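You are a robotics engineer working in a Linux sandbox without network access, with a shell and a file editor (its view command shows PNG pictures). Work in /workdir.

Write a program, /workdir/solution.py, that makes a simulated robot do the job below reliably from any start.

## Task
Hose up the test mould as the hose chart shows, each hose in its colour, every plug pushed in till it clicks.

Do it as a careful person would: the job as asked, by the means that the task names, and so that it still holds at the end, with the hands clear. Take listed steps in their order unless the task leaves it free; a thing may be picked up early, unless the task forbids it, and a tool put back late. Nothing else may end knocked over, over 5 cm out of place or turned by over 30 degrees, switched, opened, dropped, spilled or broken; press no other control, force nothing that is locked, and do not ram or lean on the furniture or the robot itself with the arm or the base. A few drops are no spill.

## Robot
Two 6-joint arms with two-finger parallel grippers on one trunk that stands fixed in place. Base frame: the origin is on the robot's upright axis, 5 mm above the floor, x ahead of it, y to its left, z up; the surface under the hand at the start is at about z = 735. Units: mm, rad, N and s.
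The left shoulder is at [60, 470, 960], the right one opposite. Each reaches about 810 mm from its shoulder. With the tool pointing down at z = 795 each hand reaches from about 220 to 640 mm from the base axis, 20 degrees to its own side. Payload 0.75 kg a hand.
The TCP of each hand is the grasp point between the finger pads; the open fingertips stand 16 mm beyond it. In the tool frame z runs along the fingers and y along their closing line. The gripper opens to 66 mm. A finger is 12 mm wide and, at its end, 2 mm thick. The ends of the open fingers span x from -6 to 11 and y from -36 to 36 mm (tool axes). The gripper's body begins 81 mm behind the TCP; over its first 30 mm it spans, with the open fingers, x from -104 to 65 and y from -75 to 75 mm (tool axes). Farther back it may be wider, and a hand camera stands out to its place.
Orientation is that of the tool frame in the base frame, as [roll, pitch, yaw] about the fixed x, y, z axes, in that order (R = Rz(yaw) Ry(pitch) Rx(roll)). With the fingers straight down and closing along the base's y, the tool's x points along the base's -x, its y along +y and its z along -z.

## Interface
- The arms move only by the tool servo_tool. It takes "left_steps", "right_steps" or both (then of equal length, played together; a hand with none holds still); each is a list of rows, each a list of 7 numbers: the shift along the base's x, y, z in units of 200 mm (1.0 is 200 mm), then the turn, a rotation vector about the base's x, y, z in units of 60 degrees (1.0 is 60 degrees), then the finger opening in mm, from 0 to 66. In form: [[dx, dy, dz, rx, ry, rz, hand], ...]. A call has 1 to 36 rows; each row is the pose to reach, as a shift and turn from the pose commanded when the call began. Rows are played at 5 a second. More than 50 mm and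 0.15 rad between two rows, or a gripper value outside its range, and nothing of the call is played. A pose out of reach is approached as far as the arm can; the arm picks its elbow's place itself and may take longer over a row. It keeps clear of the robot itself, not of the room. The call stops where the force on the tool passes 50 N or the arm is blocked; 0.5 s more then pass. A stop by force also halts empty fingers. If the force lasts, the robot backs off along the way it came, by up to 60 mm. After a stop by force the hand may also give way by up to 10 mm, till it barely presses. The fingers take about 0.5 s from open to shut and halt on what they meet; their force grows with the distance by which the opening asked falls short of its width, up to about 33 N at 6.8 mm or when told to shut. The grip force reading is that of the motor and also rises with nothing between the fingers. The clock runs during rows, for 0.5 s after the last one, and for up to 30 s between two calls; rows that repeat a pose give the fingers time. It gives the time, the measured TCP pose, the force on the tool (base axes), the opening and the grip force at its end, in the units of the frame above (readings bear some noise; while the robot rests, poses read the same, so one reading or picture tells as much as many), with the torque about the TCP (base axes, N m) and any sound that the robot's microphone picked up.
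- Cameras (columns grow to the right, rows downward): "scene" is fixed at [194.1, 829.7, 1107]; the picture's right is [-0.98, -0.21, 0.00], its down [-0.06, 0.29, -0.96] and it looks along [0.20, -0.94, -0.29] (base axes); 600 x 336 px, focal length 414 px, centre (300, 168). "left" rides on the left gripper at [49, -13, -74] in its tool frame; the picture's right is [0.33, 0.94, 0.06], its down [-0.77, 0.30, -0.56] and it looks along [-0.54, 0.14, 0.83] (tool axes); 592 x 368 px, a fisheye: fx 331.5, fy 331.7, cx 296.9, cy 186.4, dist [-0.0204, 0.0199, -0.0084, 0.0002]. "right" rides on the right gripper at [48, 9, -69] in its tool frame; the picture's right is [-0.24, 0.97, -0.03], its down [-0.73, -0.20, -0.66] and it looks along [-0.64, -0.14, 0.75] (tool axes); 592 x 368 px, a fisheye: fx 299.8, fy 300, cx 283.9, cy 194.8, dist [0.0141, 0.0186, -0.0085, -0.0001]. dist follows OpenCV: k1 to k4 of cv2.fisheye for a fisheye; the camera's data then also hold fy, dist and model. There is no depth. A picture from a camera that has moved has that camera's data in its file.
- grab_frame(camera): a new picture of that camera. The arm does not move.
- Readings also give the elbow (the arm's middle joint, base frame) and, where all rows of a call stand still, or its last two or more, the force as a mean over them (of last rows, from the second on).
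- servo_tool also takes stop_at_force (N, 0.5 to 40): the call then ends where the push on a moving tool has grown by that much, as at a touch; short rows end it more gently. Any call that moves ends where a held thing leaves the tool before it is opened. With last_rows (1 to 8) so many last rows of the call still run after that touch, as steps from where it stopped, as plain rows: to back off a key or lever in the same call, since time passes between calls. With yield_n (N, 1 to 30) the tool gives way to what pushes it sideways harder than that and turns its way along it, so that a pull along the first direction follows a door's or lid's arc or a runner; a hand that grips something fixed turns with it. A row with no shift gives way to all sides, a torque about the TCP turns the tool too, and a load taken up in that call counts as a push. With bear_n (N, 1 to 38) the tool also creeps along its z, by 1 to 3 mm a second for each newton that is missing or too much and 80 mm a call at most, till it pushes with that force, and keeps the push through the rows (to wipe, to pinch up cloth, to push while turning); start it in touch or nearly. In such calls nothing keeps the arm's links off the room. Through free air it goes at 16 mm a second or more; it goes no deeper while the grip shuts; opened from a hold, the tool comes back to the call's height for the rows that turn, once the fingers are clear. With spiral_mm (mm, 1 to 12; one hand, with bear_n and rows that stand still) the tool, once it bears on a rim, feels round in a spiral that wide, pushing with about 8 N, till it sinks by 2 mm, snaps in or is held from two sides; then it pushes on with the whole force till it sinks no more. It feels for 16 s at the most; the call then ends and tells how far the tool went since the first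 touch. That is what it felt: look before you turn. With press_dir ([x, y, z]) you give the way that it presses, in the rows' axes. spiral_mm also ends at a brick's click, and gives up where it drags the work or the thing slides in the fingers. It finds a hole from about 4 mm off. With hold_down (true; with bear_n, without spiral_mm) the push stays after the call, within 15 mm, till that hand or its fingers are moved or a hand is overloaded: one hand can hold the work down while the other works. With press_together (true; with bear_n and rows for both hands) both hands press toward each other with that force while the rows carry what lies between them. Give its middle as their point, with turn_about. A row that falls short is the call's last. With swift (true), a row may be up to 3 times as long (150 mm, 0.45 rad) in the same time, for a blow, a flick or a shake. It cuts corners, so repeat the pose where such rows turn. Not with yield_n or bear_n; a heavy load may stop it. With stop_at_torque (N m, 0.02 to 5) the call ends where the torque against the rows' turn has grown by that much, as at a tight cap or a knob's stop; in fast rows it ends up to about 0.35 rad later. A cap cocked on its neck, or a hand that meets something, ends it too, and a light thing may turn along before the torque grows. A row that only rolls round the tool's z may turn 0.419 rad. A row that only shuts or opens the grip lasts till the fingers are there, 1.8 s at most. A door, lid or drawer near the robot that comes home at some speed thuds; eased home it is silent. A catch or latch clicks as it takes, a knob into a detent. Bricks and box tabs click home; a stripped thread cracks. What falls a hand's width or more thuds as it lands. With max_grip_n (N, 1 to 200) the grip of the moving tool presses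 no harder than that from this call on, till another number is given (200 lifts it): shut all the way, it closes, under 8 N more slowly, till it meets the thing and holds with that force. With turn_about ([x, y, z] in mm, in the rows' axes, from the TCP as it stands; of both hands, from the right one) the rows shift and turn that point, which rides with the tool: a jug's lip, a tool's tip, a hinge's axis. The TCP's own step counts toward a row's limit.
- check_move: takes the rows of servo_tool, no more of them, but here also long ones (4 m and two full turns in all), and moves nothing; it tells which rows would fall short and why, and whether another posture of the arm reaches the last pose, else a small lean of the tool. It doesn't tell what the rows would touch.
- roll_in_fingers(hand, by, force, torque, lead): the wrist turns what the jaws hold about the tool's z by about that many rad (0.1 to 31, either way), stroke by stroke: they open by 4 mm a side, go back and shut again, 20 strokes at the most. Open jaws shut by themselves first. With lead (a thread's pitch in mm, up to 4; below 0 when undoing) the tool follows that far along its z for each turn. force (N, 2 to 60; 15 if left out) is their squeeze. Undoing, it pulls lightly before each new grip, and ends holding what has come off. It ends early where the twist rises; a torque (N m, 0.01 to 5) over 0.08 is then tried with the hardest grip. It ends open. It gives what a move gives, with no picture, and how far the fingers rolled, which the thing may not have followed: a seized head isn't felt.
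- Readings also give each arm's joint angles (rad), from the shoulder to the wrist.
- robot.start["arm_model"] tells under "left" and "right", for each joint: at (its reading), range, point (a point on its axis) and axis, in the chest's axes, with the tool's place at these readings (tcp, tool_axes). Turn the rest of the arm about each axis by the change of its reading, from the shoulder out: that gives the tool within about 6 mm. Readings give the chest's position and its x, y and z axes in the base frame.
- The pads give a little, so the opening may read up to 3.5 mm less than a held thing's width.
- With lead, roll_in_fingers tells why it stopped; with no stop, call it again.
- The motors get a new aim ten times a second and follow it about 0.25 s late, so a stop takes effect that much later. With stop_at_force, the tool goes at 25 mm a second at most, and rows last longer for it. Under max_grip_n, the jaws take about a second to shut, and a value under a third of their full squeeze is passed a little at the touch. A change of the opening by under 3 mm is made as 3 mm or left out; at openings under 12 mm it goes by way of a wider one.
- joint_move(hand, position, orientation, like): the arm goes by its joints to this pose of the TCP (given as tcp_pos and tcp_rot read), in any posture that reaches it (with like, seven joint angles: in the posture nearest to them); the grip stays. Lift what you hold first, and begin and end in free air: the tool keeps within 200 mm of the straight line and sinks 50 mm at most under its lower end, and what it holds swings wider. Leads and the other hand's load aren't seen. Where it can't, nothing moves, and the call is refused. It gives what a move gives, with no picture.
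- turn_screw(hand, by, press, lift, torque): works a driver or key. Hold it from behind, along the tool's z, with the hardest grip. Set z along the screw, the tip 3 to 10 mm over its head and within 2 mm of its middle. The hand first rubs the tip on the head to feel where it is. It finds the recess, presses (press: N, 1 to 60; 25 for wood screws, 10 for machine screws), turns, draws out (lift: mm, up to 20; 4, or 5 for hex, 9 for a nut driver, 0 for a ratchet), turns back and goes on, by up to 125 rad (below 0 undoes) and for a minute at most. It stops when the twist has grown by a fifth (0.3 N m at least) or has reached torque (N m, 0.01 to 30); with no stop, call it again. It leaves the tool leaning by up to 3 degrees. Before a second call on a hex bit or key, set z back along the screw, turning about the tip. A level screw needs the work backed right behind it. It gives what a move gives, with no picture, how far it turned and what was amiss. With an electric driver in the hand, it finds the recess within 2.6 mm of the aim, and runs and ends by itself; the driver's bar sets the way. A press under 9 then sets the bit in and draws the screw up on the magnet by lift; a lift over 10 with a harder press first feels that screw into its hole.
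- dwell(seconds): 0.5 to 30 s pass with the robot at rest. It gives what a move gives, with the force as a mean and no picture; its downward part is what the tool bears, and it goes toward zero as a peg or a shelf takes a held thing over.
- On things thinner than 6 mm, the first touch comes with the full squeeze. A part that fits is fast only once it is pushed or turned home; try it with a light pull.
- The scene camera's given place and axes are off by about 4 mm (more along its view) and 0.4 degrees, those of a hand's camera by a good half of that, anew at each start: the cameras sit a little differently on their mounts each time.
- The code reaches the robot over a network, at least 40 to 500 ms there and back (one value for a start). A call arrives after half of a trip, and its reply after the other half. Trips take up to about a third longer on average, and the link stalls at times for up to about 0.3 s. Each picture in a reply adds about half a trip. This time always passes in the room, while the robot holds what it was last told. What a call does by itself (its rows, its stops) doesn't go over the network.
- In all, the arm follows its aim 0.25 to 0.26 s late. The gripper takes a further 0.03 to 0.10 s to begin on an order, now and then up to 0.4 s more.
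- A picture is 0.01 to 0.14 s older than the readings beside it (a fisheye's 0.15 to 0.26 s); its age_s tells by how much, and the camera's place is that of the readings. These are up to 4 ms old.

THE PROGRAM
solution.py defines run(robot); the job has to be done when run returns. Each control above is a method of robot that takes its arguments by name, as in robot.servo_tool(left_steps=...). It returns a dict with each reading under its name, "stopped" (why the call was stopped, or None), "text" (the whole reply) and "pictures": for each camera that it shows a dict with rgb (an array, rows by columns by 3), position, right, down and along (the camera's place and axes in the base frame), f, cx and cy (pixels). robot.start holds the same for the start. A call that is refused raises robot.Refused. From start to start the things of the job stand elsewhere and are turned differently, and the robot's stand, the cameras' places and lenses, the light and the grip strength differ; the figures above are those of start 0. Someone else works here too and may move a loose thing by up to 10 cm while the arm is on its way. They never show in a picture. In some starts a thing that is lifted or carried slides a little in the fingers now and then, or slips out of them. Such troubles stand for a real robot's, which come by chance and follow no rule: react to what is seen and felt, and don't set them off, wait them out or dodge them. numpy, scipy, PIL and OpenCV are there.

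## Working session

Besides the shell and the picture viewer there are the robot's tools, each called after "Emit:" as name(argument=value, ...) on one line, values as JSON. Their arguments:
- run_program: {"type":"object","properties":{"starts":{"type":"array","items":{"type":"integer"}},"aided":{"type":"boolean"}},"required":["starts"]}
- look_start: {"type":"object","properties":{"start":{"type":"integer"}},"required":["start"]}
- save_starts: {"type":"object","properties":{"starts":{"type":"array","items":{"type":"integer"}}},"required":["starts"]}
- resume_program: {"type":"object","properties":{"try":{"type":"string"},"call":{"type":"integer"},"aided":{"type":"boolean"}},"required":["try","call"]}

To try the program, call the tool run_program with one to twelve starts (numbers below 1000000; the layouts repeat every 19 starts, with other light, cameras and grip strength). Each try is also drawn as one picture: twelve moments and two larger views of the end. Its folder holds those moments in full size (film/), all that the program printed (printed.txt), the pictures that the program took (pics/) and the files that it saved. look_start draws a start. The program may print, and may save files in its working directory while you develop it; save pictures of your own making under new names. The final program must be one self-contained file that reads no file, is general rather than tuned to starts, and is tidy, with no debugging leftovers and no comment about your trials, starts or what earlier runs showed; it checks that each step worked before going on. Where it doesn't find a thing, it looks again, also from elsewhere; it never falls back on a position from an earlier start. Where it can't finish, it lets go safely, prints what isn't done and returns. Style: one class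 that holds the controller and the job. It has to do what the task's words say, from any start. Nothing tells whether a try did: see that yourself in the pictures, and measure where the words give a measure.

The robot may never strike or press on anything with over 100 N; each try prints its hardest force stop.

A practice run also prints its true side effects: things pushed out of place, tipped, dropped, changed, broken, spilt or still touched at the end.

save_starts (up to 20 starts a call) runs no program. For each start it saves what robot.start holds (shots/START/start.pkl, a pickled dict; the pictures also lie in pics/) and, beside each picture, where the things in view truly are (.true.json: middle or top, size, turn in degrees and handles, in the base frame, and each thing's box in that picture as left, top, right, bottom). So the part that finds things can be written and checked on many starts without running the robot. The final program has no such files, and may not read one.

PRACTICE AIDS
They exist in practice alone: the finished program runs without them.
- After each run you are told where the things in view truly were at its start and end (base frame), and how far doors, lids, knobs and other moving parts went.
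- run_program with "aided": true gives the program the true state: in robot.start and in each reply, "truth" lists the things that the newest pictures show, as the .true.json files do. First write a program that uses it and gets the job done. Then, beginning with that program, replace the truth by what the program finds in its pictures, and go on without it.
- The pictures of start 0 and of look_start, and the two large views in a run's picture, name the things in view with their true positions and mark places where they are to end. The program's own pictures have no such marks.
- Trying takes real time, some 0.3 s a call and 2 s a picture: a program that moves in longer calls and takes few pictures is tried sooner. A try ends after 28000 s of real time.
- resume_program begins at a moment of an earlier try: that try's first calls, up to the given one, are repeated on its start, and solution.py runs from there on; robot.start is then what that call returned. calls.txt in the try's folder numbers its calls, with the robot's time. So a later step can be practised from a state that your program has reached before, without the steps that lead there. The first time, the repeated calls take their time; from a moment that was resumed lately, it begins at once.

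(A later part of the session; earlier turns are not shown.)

View /workdir/w/m0.png

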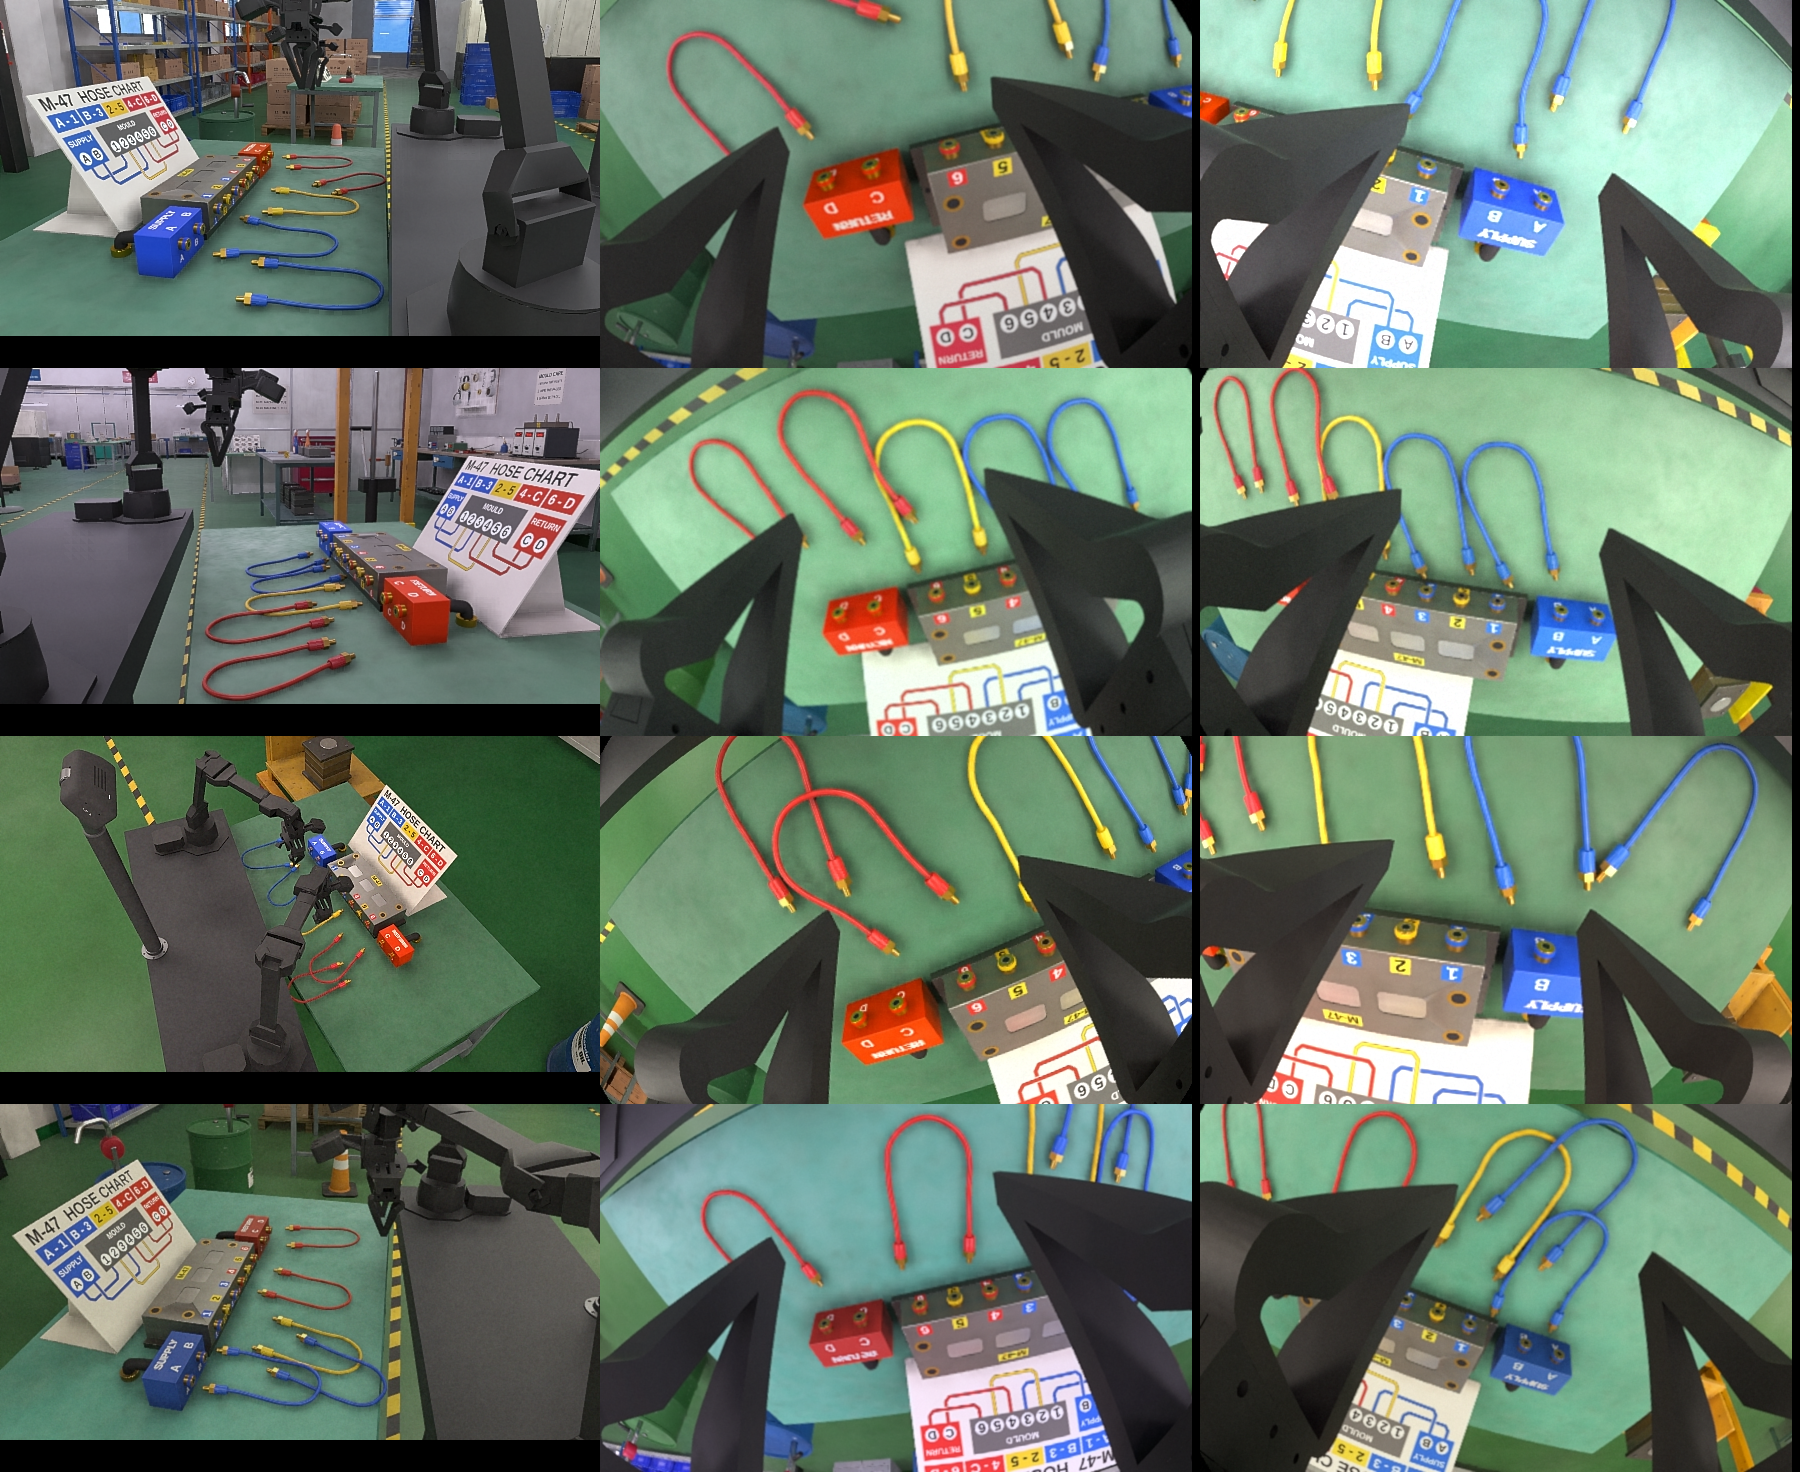

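View /workdir/w/m4.png

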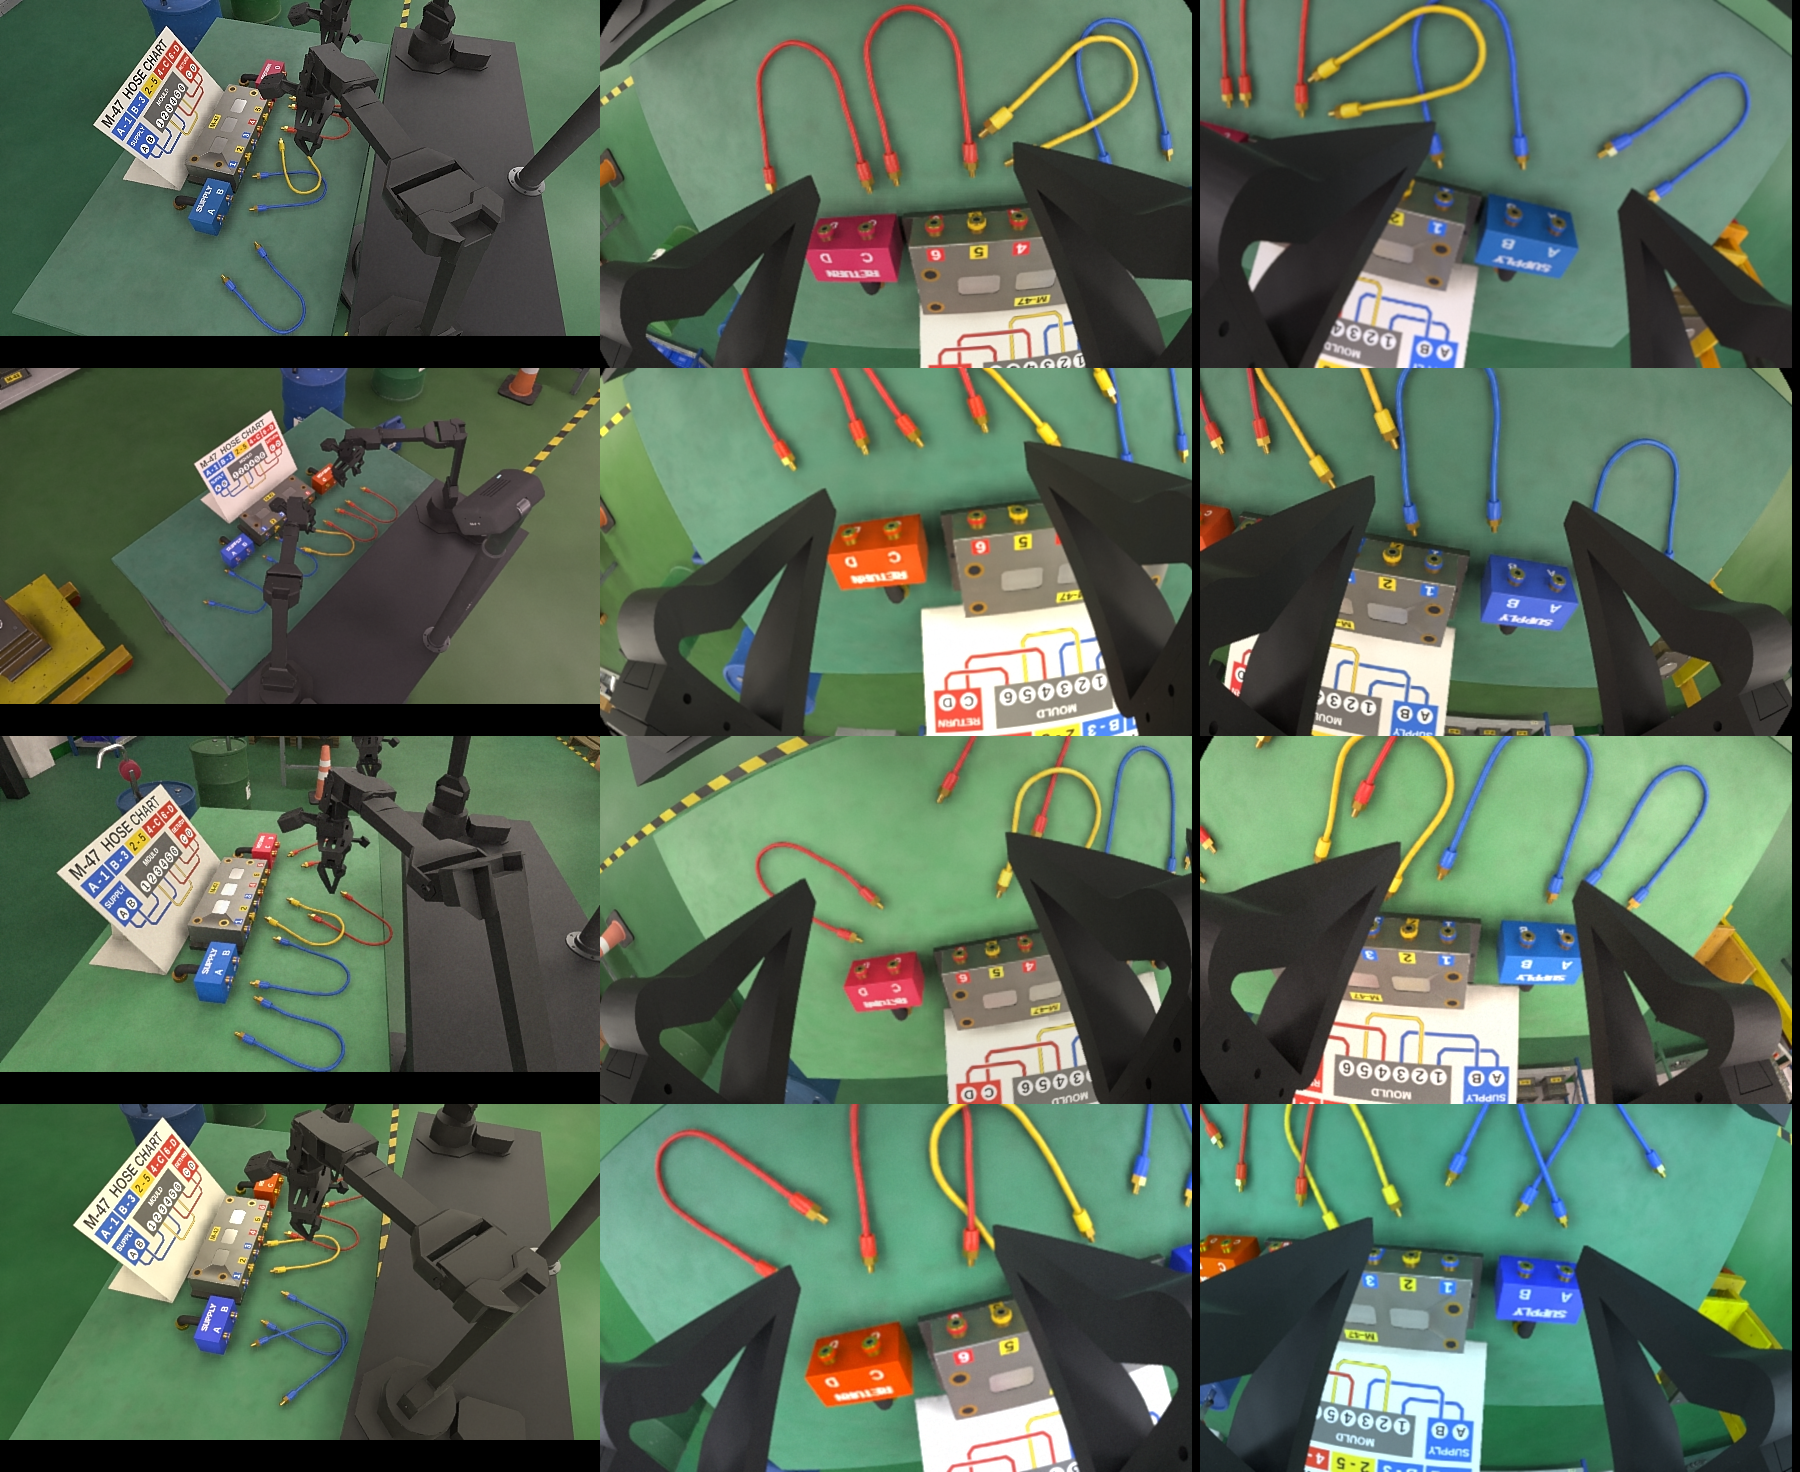

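View /workdir/w/m8.png

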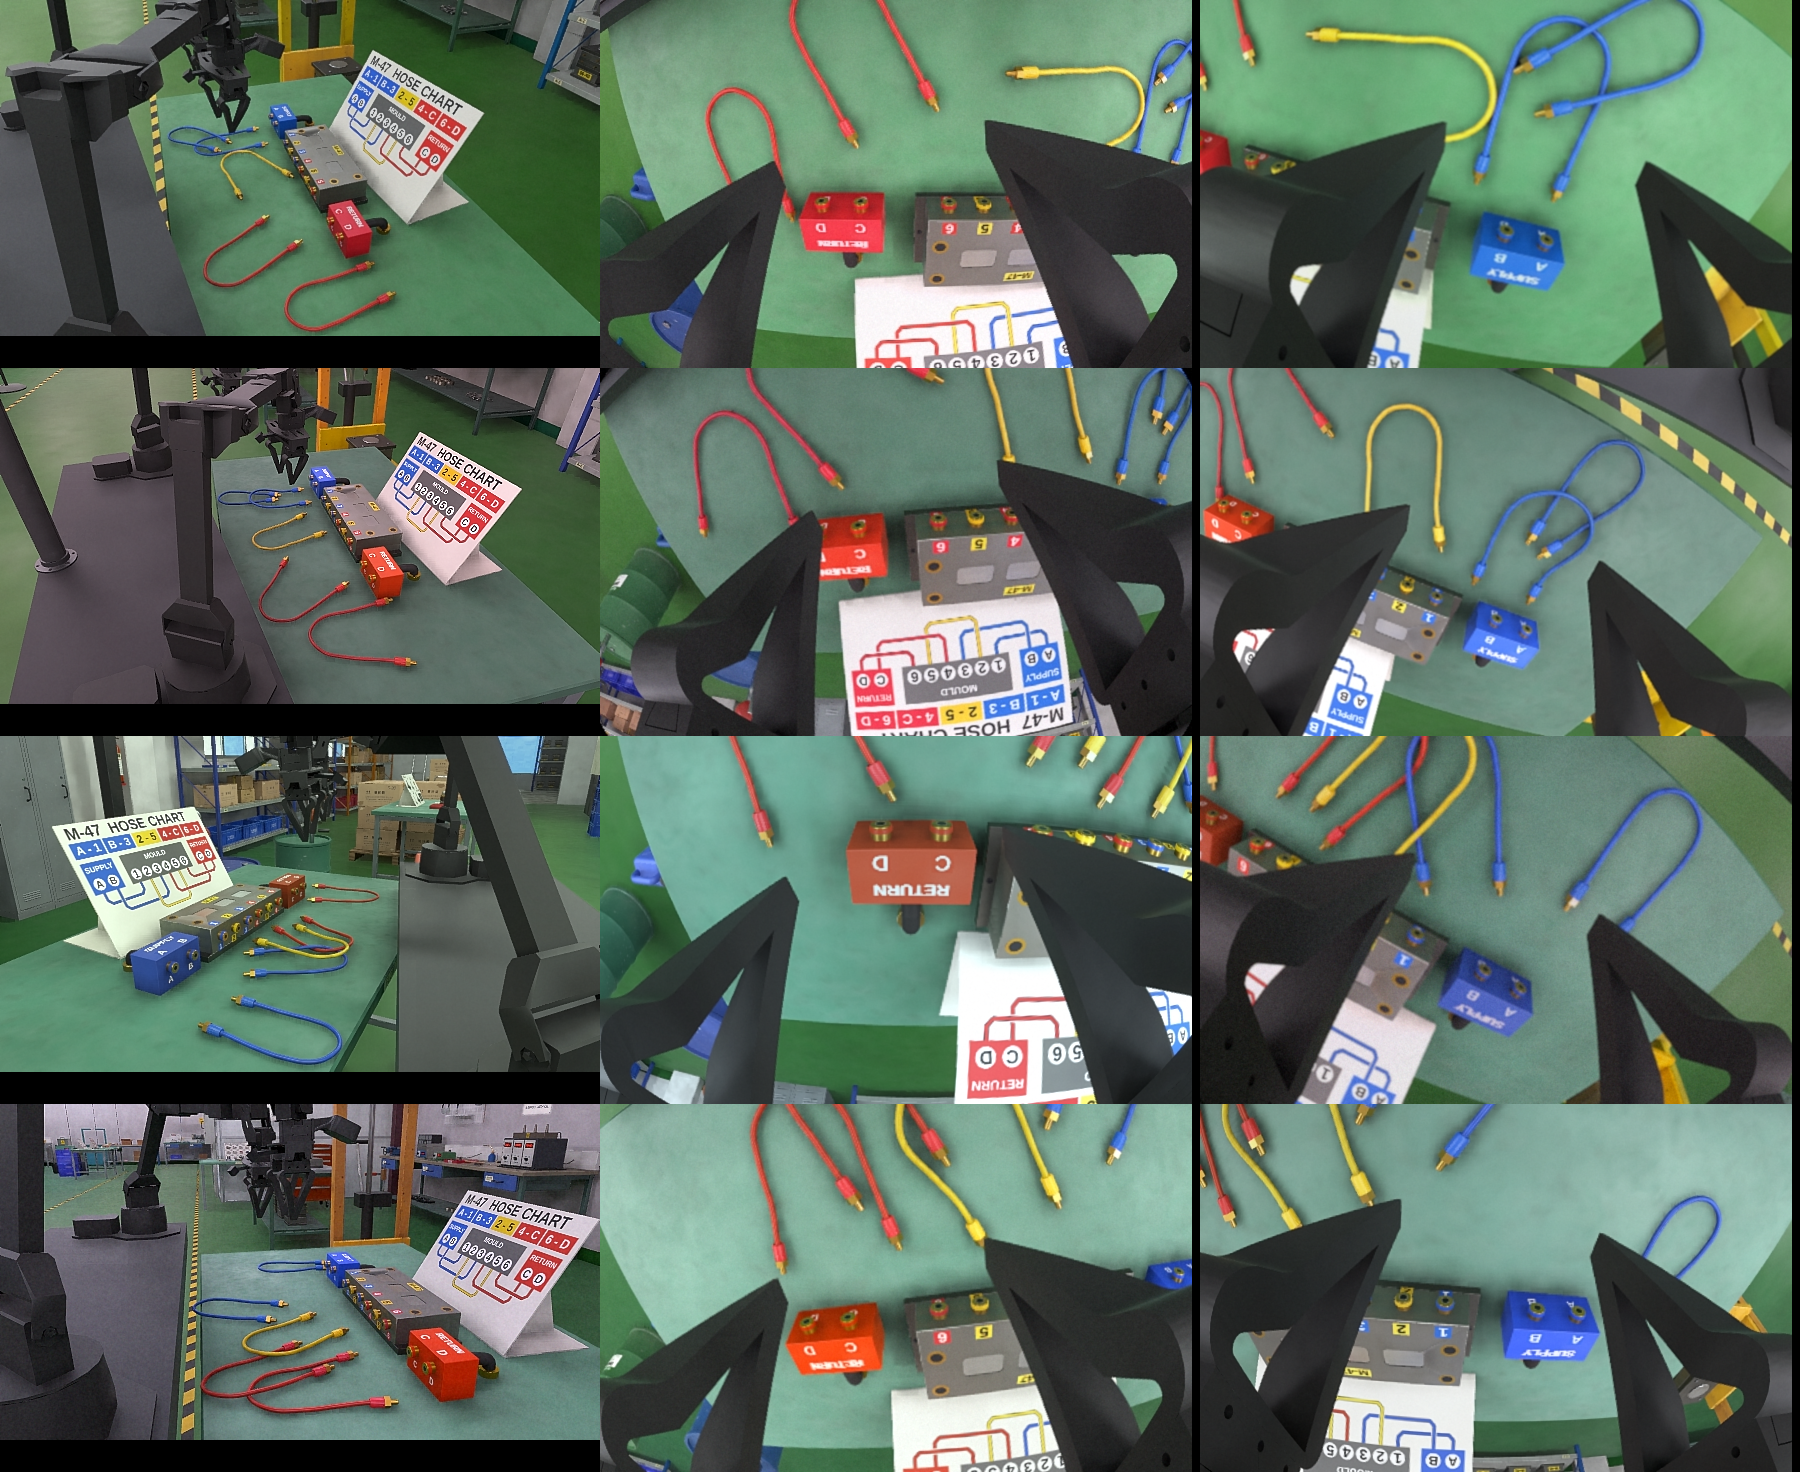

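View /workdir/w/m12.png

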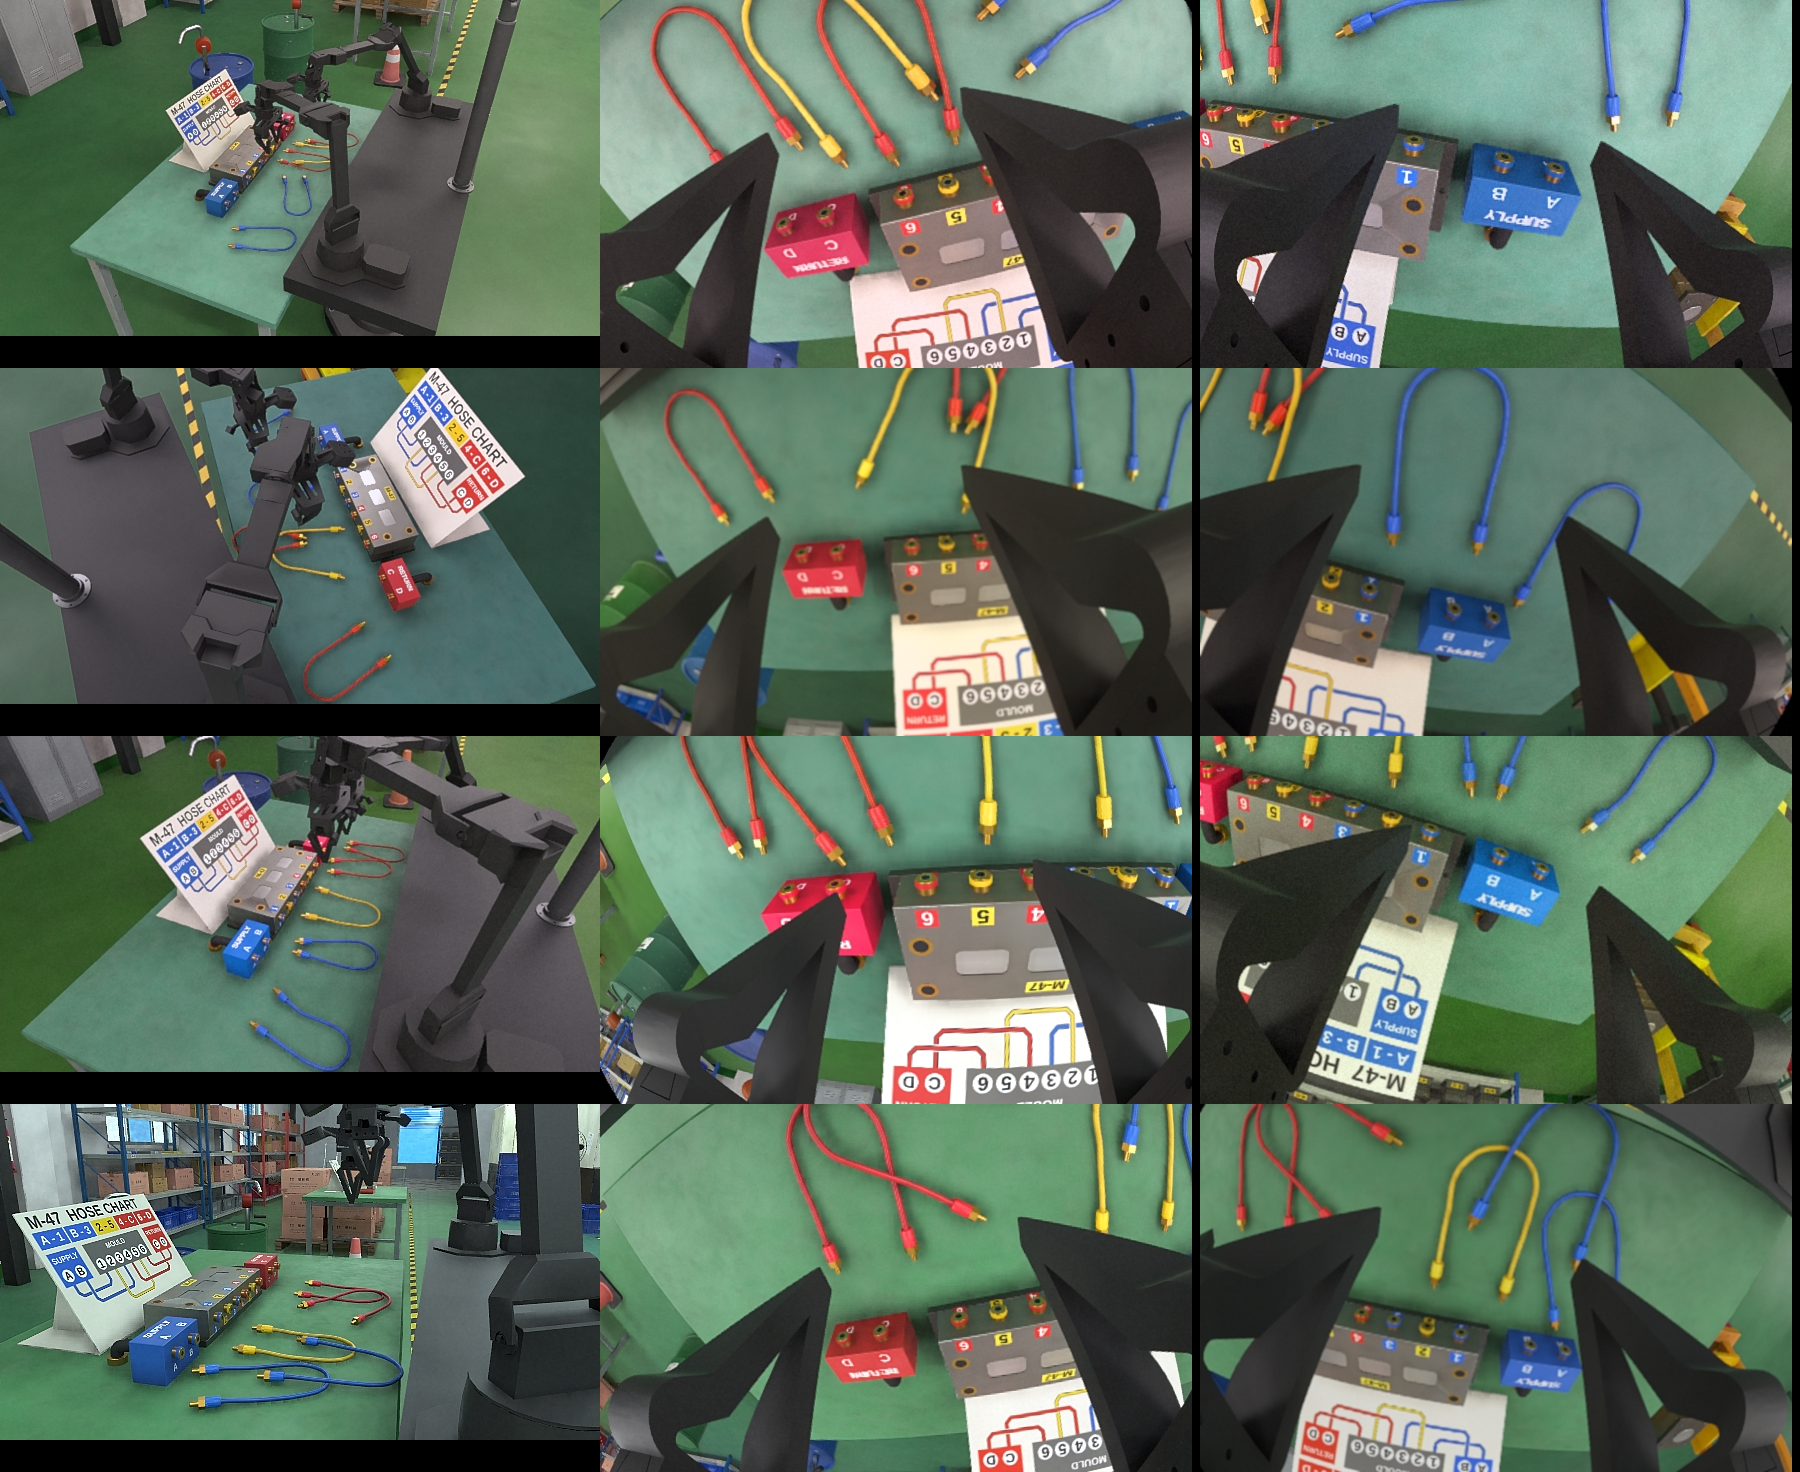

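View /workdir/w/m16.png

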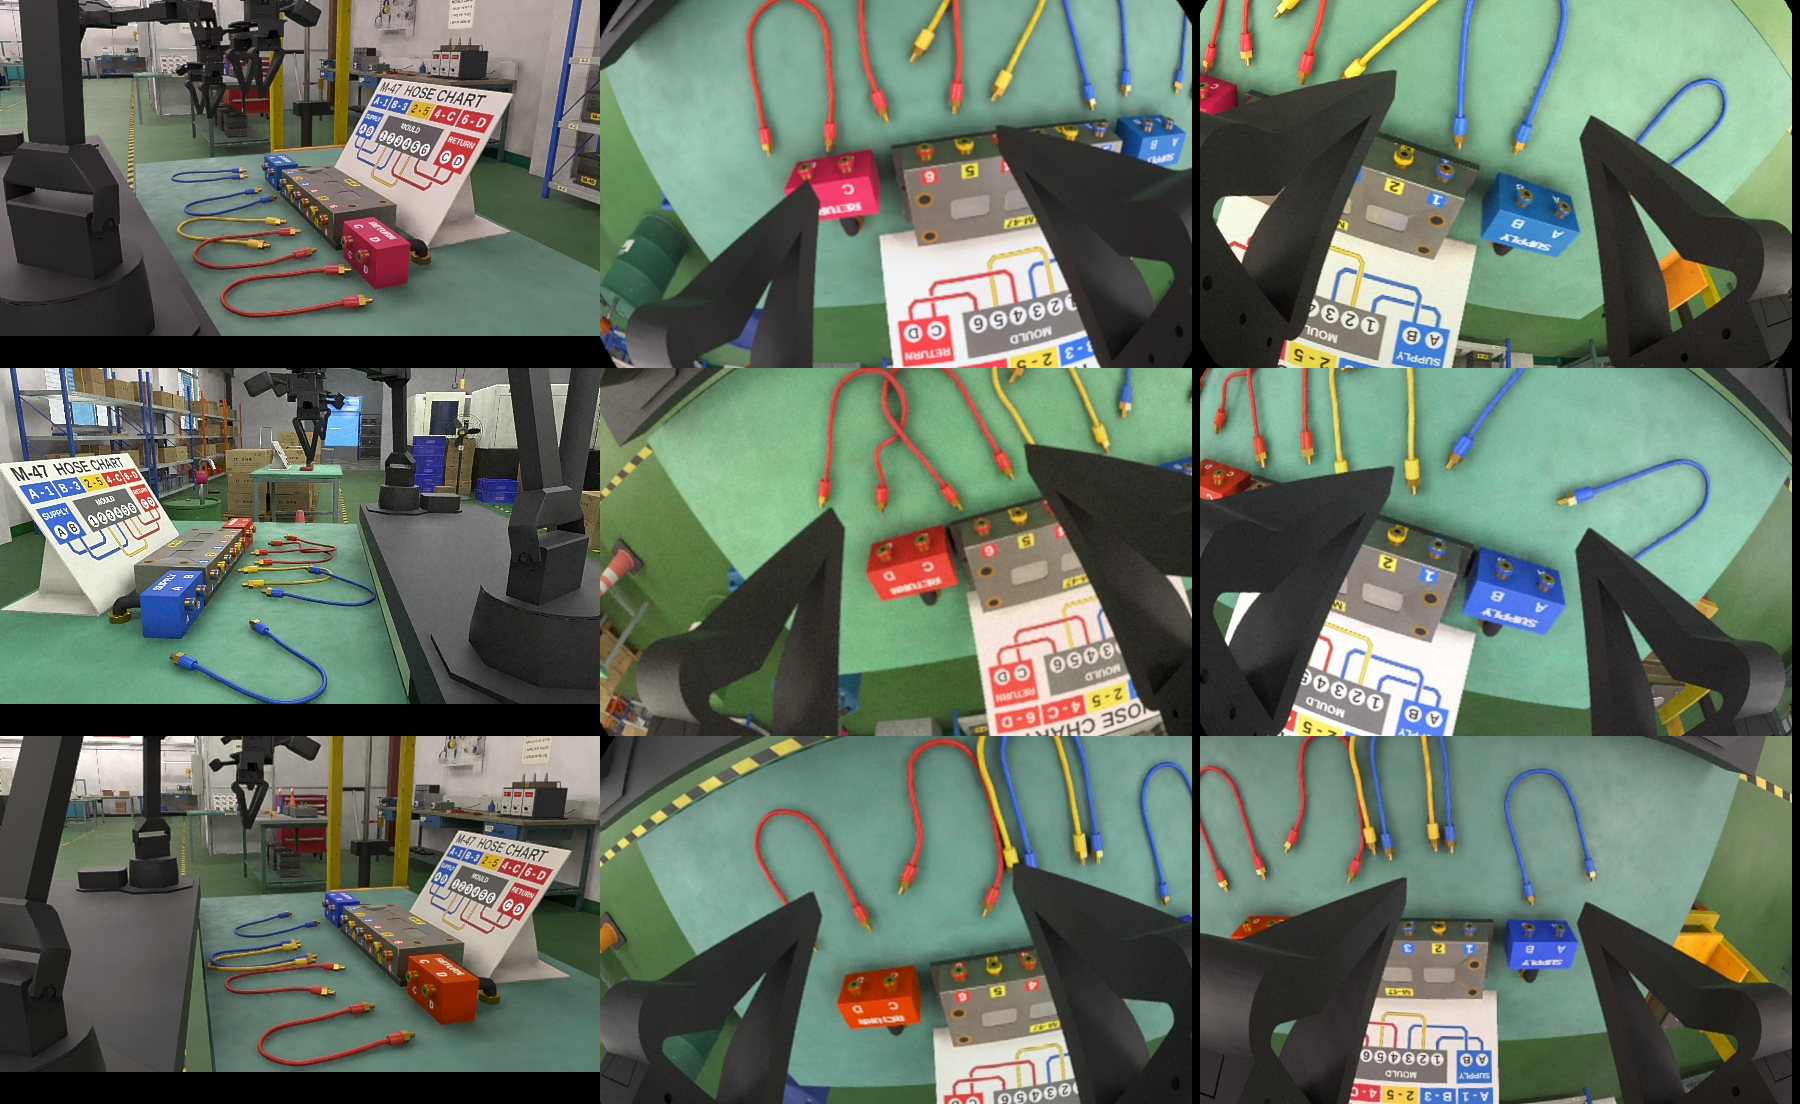

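```bash
cd /workdir
python3 -c "
import json,glob,pickle,numpy as np
names=set()
for s in range(19):
    th={}
    for f in glob.glob(f'shots/{s}/pics/*.true.json'):
        for t in json.load(open(f))['things']:
            th[(t['name'],tuple(t['centre']))]=t; names.add(t['name'])
    pl=[t for t in th.values() if 'plug' in t['name']]
    pl.sort(key=lambda t:-t['centre'][1])
    print(s,pl[0]['size'],' '.join('%s(%d,%d,%d,%d%s)'%(t['name'][0],*t['centre'],t.get('yaw',999)+90,'' if t.get('tilt')==90 else ' t%s'%t.get('tilt')) for t in pl))
print(names)
from scipy.spatial.transform import Rotation as R
for s in range(19):
    d=pickle.load(open(f'shots/{s}/start.pkl','rb'))
    o=''
    for h in ['left','right']:
        Rm=R.from_euler('xyz',d[h+'_tcp_rot']).as_matrix(); p=d['pictures'][h]
        o+=' %s %s %s f%d'%(np.round(d[h+'_tcp_pos']),np.round(Rm.T@(p['position']-d[h+'_tcp_pos'])),np.round(Rm.T@p['along'],2),p['f'])
    print(s,o)
"
```

```text
0 [19.0, 16.0, 45.0] b(372,334,744,7) b(383,230,744,5) b(459,213,744,21) b(465,67,744,-14) y(430,15,744,15) y(447,-120,744,2) r(299,-137,744,45) r(360,-189,744,54) r(458,-320,744,17) r(496,-429,744,20)
1 [19.0, 16.0, 45.0] b(493,271,757,25) b(524,206,757,34) b(511,149,757,18) b(535,73,757,24) y(513,15,757,5) r(436,-75,758,21 t85) y(521,-85,757,5) r(452,-153,757,18) r(435,-233,757,11) r(454,-287,757,26)
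2 [19.0, 17.0, 46.0] b(385,414,758,3) b(371,267,758,-14) b(387,245,758,28) b(433,172,758,34) y(425,95,758,26) y(468,-22,758,16) r(428,-124,758,30) r(478,-211,758,30 t92) r(379,-228,758,0) r(378,-302,758,8)
3 [19.0, 16.0, 45.0] b(549,219,757,0) b(440,167,757,-18) b(551,119,757,0) y(481,108,757,-15) b(396,66,758,-27 t88) y(455,12,757,-15) r(506,-84,757,-13) r(483,-182,757,-13) r(468,-319,757,7) r(486,-421,757,10)
4 [19.0, 17.0, 46.0] b(476,400,743,-31) b(425,301,743,-39) b(465,190,743,22) b(491,85,743,22) y(461,-42,744,-69 t87) y(413,-74,743,-53) r(458,-106,743,0) r(459,-206,743,0) r(465,-246,743,0) r(450,-396,743,-14)
5 [18.0, 16.0, 43.0] b(505,391,746,30) b(541,251,746,13) b(478,107,746,13) b(500,10,746,13) y(390,-22,746,26) y(449,-99,746,33) r(407,-181,746,9) r(411,-261,746,21) r(403,-320,746,2) r(399,-423,746,12)
6 [18.0, 15.0, 43.0] b(488,305,755,-15) b(475,217,755,-18) b(494,174,755,1) b(479,32,755,-14) y(523,-35,756,-25) r(409,-70,755,-24) y(482,-126,755,-24) r(334,-182,755,-38) r(474,-319,755,32) r(535,-374,755,54)
7 [18.0, 16.0, 44.0] b(309,496,745,58) b(418,388,746,39 t83) b(415,336,745,-13) b(394,238,745,-12) y(450,167,745,29) y(503,82,745,30) r(456,30,746,-4 t87) r(445,-78,745,-6) r(383,-127,745,40) r(449,-196,745,42)
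8 [17.0, 14.0, 40.0] b(524,279,744,-8) b(427,249,745,-62 t85) b(381,217,745,-48 t85) b(514,182,744,-8) y(520,11,744,-73) y(370,-11,744,268) r(388,-125,744,19) r(421,-230,744,15) r(524,-350,744,-5) r(517,-433,744,0)
9 [18.0, 15.0, 42.0] b(516,260,755,-7) b(427,255,755,-35) b(405,223,755,-13) b(503,161,755,-6) y(458,90,755,18) y(471,-28,755,4) r(325,-111,755,47) r(424,-259,755,19) r(490,-344,755,-5) r(435,-506,755,-30)
10 [18.0, 16.0, 44.0] b(456,251,754,-16) b(434,165,754,-10) b(445,67,754,22) b(478,-22,755,22 t89) y(482,-77,755,-28 t82) r(464,-159,755,-38) y(415,-183,755,-37 t87) r(409,-242,754,-38) r(417,-401,754,13) r(432,-545,754,-5)
11 [17.0, 15.0, 41.0] b(579,339,742,-21) b(567,289,742,-2) b(390,38,742,-30) b(348,-42,742,-26) y(438,-46,743,23 t91) y(481,-135,742,24) r(376,-169,742,23) r(463,-231,742,10) r(408,-266,743,19 t88) r(469,-374,742,-11)
12 [19.0, 16.0, 45.0] b(407,487,739,17) b(437,412,739,29) b(410,112,739,-56) b(340,79,739,-56) r(465,14,739,1) y(408,-7,740,24 t88) r(475,-64,739,13) y(461,-124,739,15) r(422,-166,739,12) r(433,-273,739,8)
13 [17.0, 15.0, 41.0] b(567,408,756,11) b(573,257,756,-6) b(488,176,756,3) b(492,76,756,3) r(377,-67,756,-41) r(367,-90,756,-15) y(487,-94,757,-24 t88) y(415,-224,756,-40) r(397,-368,756,8) r(411,-467,756,8)
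14 [19.0, 16.0, 45.0] b(398,502,758,-15) b(386,409,758,-25) b(382,276,758,0) b(392,233,758,22) y(408,136,758,7) y(409,9,758,-6) r(400,-97,758,10) r(418,-161,758,24) r(384,-249,758,-9) r(384,-294,758,12)
15 [18.0, 15.0, 42.0] b(451,354,758,29) b(498,266,758,29) b(389,256,758,7 t86) y(470,177,758,3) b(373,108,758,-9 t86) y(475,77,758,3) r(302,-23,758,71) r(432,-84,758,51 t86) r(462,-157,758,0) r(463,-257,758,0)
16 [18.0, 16.0, 43.0] b(527,297,747,-27) b(503,236,747,-15) b(485,98,747,-2) b(493,26,747,10) y(445,-112,747,-40) r(444,-173,748,-19 t88) y(367,-197,747,-47) r(425,-266,747,-1) r(441,-348,747,-28) r(413,-438,747,-19)
17 [19.0, 17.0, 46.0] b(496,373,757,-28) b(405,257,757,-48) b(403,101,757,-14) y(452,56,757,18) y(482,-39,757,18) b(324,-52,758,-41 t86) r(454,-101,757,15) r(480,-187,758,17 t88) r(448,-287,759,-26 t82) r(410,-368,757,-36)
18 [18.0, 16.0, 43.0] b(413,401,754,30) b(471,302,754,24) b(388,159,754,9) y(388,134,754,10) b(408,63,754,11) y(399,37,755,12 t88) r(451,3,754,-23) r(403,-103,754,-31) r(452,-174,754,11) r(479,-271,754,12)
{'yellow hose plug', 'blue hose plug', 'blue water hose', 'red hose plug', 'yellow water hose', 'hose chart', 'red water hose'}
0  [ 332.  120. 1044.] [ 49. -13. -74.] [-0.54  0.14  0.83] f331 [ 374. -184. 1007.] [ 49.   8. -70.] [-0.64 -0.13  0.75] f299
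1  [ 304.  184. 1074.] [ 47.  -8. -73.] [-0.52  0.1   0.85] f315 [ 284.  -46. 1036.] [ 54.  12. -74.] [-0.62 -0.14  0.77] f315
2  [332. 121. 988.] [ 50. -16. -71.] [-0.55  0.13  0.82] f328 [ 324. -140.  989.] [ 53.   9. -71.] [-0.54 -0.18  0.82] f304
3  [ 273.   98. 1064.] [ 46. -18. -71.] [-0.59  0.1   0.8 ] f311 [ 265. -116. 1080.] [ 45.  13. -69.] [-0.6  -0.16  0.78] f328
4  [ 323.  142. 1027.] [ 49. -16. -75.] [-0.52  0.1   0.85] f322 [ 328. -128. 1021.] [ 53.  10. -72.] [-0.51 -0.15  0.85] f306
5  [346.  68. 974.] [ 53. -11. -70.] [-0.64  0.14  0.75] f297 [ 357. -216. 1026.] [ 48.  14. -75.] [-0.59 -0.22  0.77] f325
6  [350.  48. 983.] [ 52.  -8. -70.] [-0.61  0.14  0.78] f286 [ 303. -182. 1101.] [ 53.  15. -72.] [-0.57 -0.19  0.8 ] f331
7  [ 334.  252. 1063.] [ 55. -10. -72.] [-0.6   0.15  0.79] f318 [350. -30. 973.] [ 52.  15. -73.] [-0.53 -0.13  0.84] f316
8  [365. 203. 998.] [ 50. -19. -75.] [-0.57  0.08  0.81] f326 [ 320. -150. 1050.] [ 49.  13. -69.] [-0.54 -0.09  0.84] f327
9  [ 260.  128. 1098.] [ 54. -10. -74.] [-0.54  0.08  0.84] f319 [ 323. -142. 1033.] [ 53.   7. -73.] [-0.63 -0.16  0.76] f304
10  [ 350.   45. 1032.] [ 52. -15. -73.] [-0.53  0.12  0.84] f314 [ 386. -371. 1010.] [ 53.  14. -72.] [-0.61 -0.19  0.77] f329
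11  [347.  60. 969.] [ 53. -10. -71.] [-0.64  0.14  0.75] f319 [ 362. -206. 1008.] [ 53.  13. -71.] [-0.52 -0.1   0.85] f330
12  [387. 246. 995.] [ 54. -15. -72.] [-0.61  0.16  0.78] f326 [348. -42. 968.] [ 48.  14. -71.] [-0.63 -0.14  0.77] f304
13  [334. 115. 984.] [ 45. -14. -70.] [-0.56  0.21  0.8 ] f310 [ 321. -148. 1061.] [ 49.  18. -70.] [-0.59 -0.14  0.79] f302
14  [ 330.  256. 1076.] [ 52. -16. -73.] [-0.62  0.17  0.77] f308 [350. -24. 986.] [ 55.   8. -70.] [-0.56 -0.2   0.8 ] f312
15  [ 273.   96. 1062.] [ 51. -10. -75.] [-0.57  0.2   0.8 ] f327 [ 334. -112. 1014.] [ 52.  12. -72.] [-0.55 -0.2   0.81] f319
16  [351.  33. 974.] [ 49. -13. -75.] [-0.63  0.17  0.76] f300 [ 353. -223. 1042.] [ 56.  11. -73.] [-0.58 -0.13  0.8 ] f302
17  [ 330.  129. 1046.] [ 51. -13. -74.] [-0.55  0.21  0.81] f318 [ 310. -170. 1078.] [ 53.  12. -72.] [-0.6  -0.23  0.76] f301
18  [ 308.  175. 1112.] [ 51. -18. -72.] [-0.54  0.17  0.82] f289 [ 283.  -55. 1052.] [ 54.  11. -75.] [-0.57 -0.14  0.81] f319
```

```bash
cd /workdir; mkdir -p dev; cat > dev/probe_base.py <<'E'
import numpy as np, pickle, os, time
from scipy.spatial.transform import Rotation as Rot
DOWN = np.diag([-1.,1.,-1.])
def ori(yaw=0, pitch=0):
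    # pitch>0: fingers point forward
    return Rot.from_euler('z',yaw,degrees=True).as_matrix()@Rot.from_euler('y',-pitch,degrees=True).as_matrix()@DOWN
class P:
    def __init__(s, robot):
        s.r=robot; s.last=robot.start; s.log=[]
        s.cmd={h:[np.array(s.last[h+'_tcp_pos']),Rot.from_euler('xyz',s.last[h+'_tcp_rot']).as_matrix(),66.] for h in ('left','right')}
    def pose(s,h):
        return np.array(s.last[h+'_tcp_pos']),Rot.from_euler('xyz',s.last[h+'_tcp_rot']).as_matrix()
    def rec(s,tag,d):
        s.log.append((tag,d))
    def move(s,h,p=None,R=None,g=None,step=30,hold=0,tag='',**kw):
        p0,R0,g0=s.cmd[h]
        p=p0 if p is None else np.array(p,float); R=R0 if R is None else R; g=g0 if g is None else g
        rv=Rot.from_matrix(R@R0.T).as_rotvec(); n=int(max(1,np.ceil(np.linalg.norm(p-p0)/step),np.ceil(np.linalg.norm(rv)/0.13)))
        rows=[[*((p-p0)*k/n/200),*(rv*k/n/(np.pi/3)),g] for k in range(1,n+1)]
        rows+= [rows[-1]]*hold
        t=time.time()
        s.last=s.r.servo_tool(**{h+'_steps':[[float(x) for x in r] for r in rows]},**kw)
        s.cmd[h]=[p,R,g]
        q,Q=s.pose(h)
        print(tag,h,'t %.1f real %.1f'%(s.last['time'],time.time()-t),'cmd',p.round(1),'err',(q-p).round(1),np.degrees(Rot.from_matrix(Q@R.T).as_rotvec()).round(1),'F',s.last[h+'_wrist_force'],'w',s.last[h+'_grip_width'],s.last['stopped'],list(s.last.get('pictures',{})))
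        s.rec(tag,dict(s.last,cmd=(h,p,R,g)))
        return s.last
    def grab(s,c,tag=''):
        t=time.time(); d=s.r.grab_frame(camera=c); s.rec(tag,d); print('grab',c,'%.1f'%(time.time()-t)); return d
    def save(s):
        pickle.dump(s.log,open('log.pkl','wb'))
E
cat dev/probe_base.py > solution.py; cat >> solution.py <<'E'
def run(robot):
    print(os.getcwd(), [m for m in dir(robot) if not m.startswith('_')])
    s=P(robot)
    d=s.move('left',[330,130,950],ori())
    print(d['text']); print(d.keys())
    d=s.grab('left'); print(d['text']); print(d.keys())
    s.move('right',[300,-300,1000],ori())
    for p,pi in [([420,130,880],0),([470,130,830],0),([480,130,800],0),([480,130,800],20),([480,60,800],20),([480,60,800],40),([480,60,800],0),([480,0,800],0)]:
        s.move('left',p,ori(0,pi),hold=1); s.grab('left')
    s.move('left',g=16); s.grab('left'); s.grab('scene')
    s.save()
E
```

```text
(no output)
```

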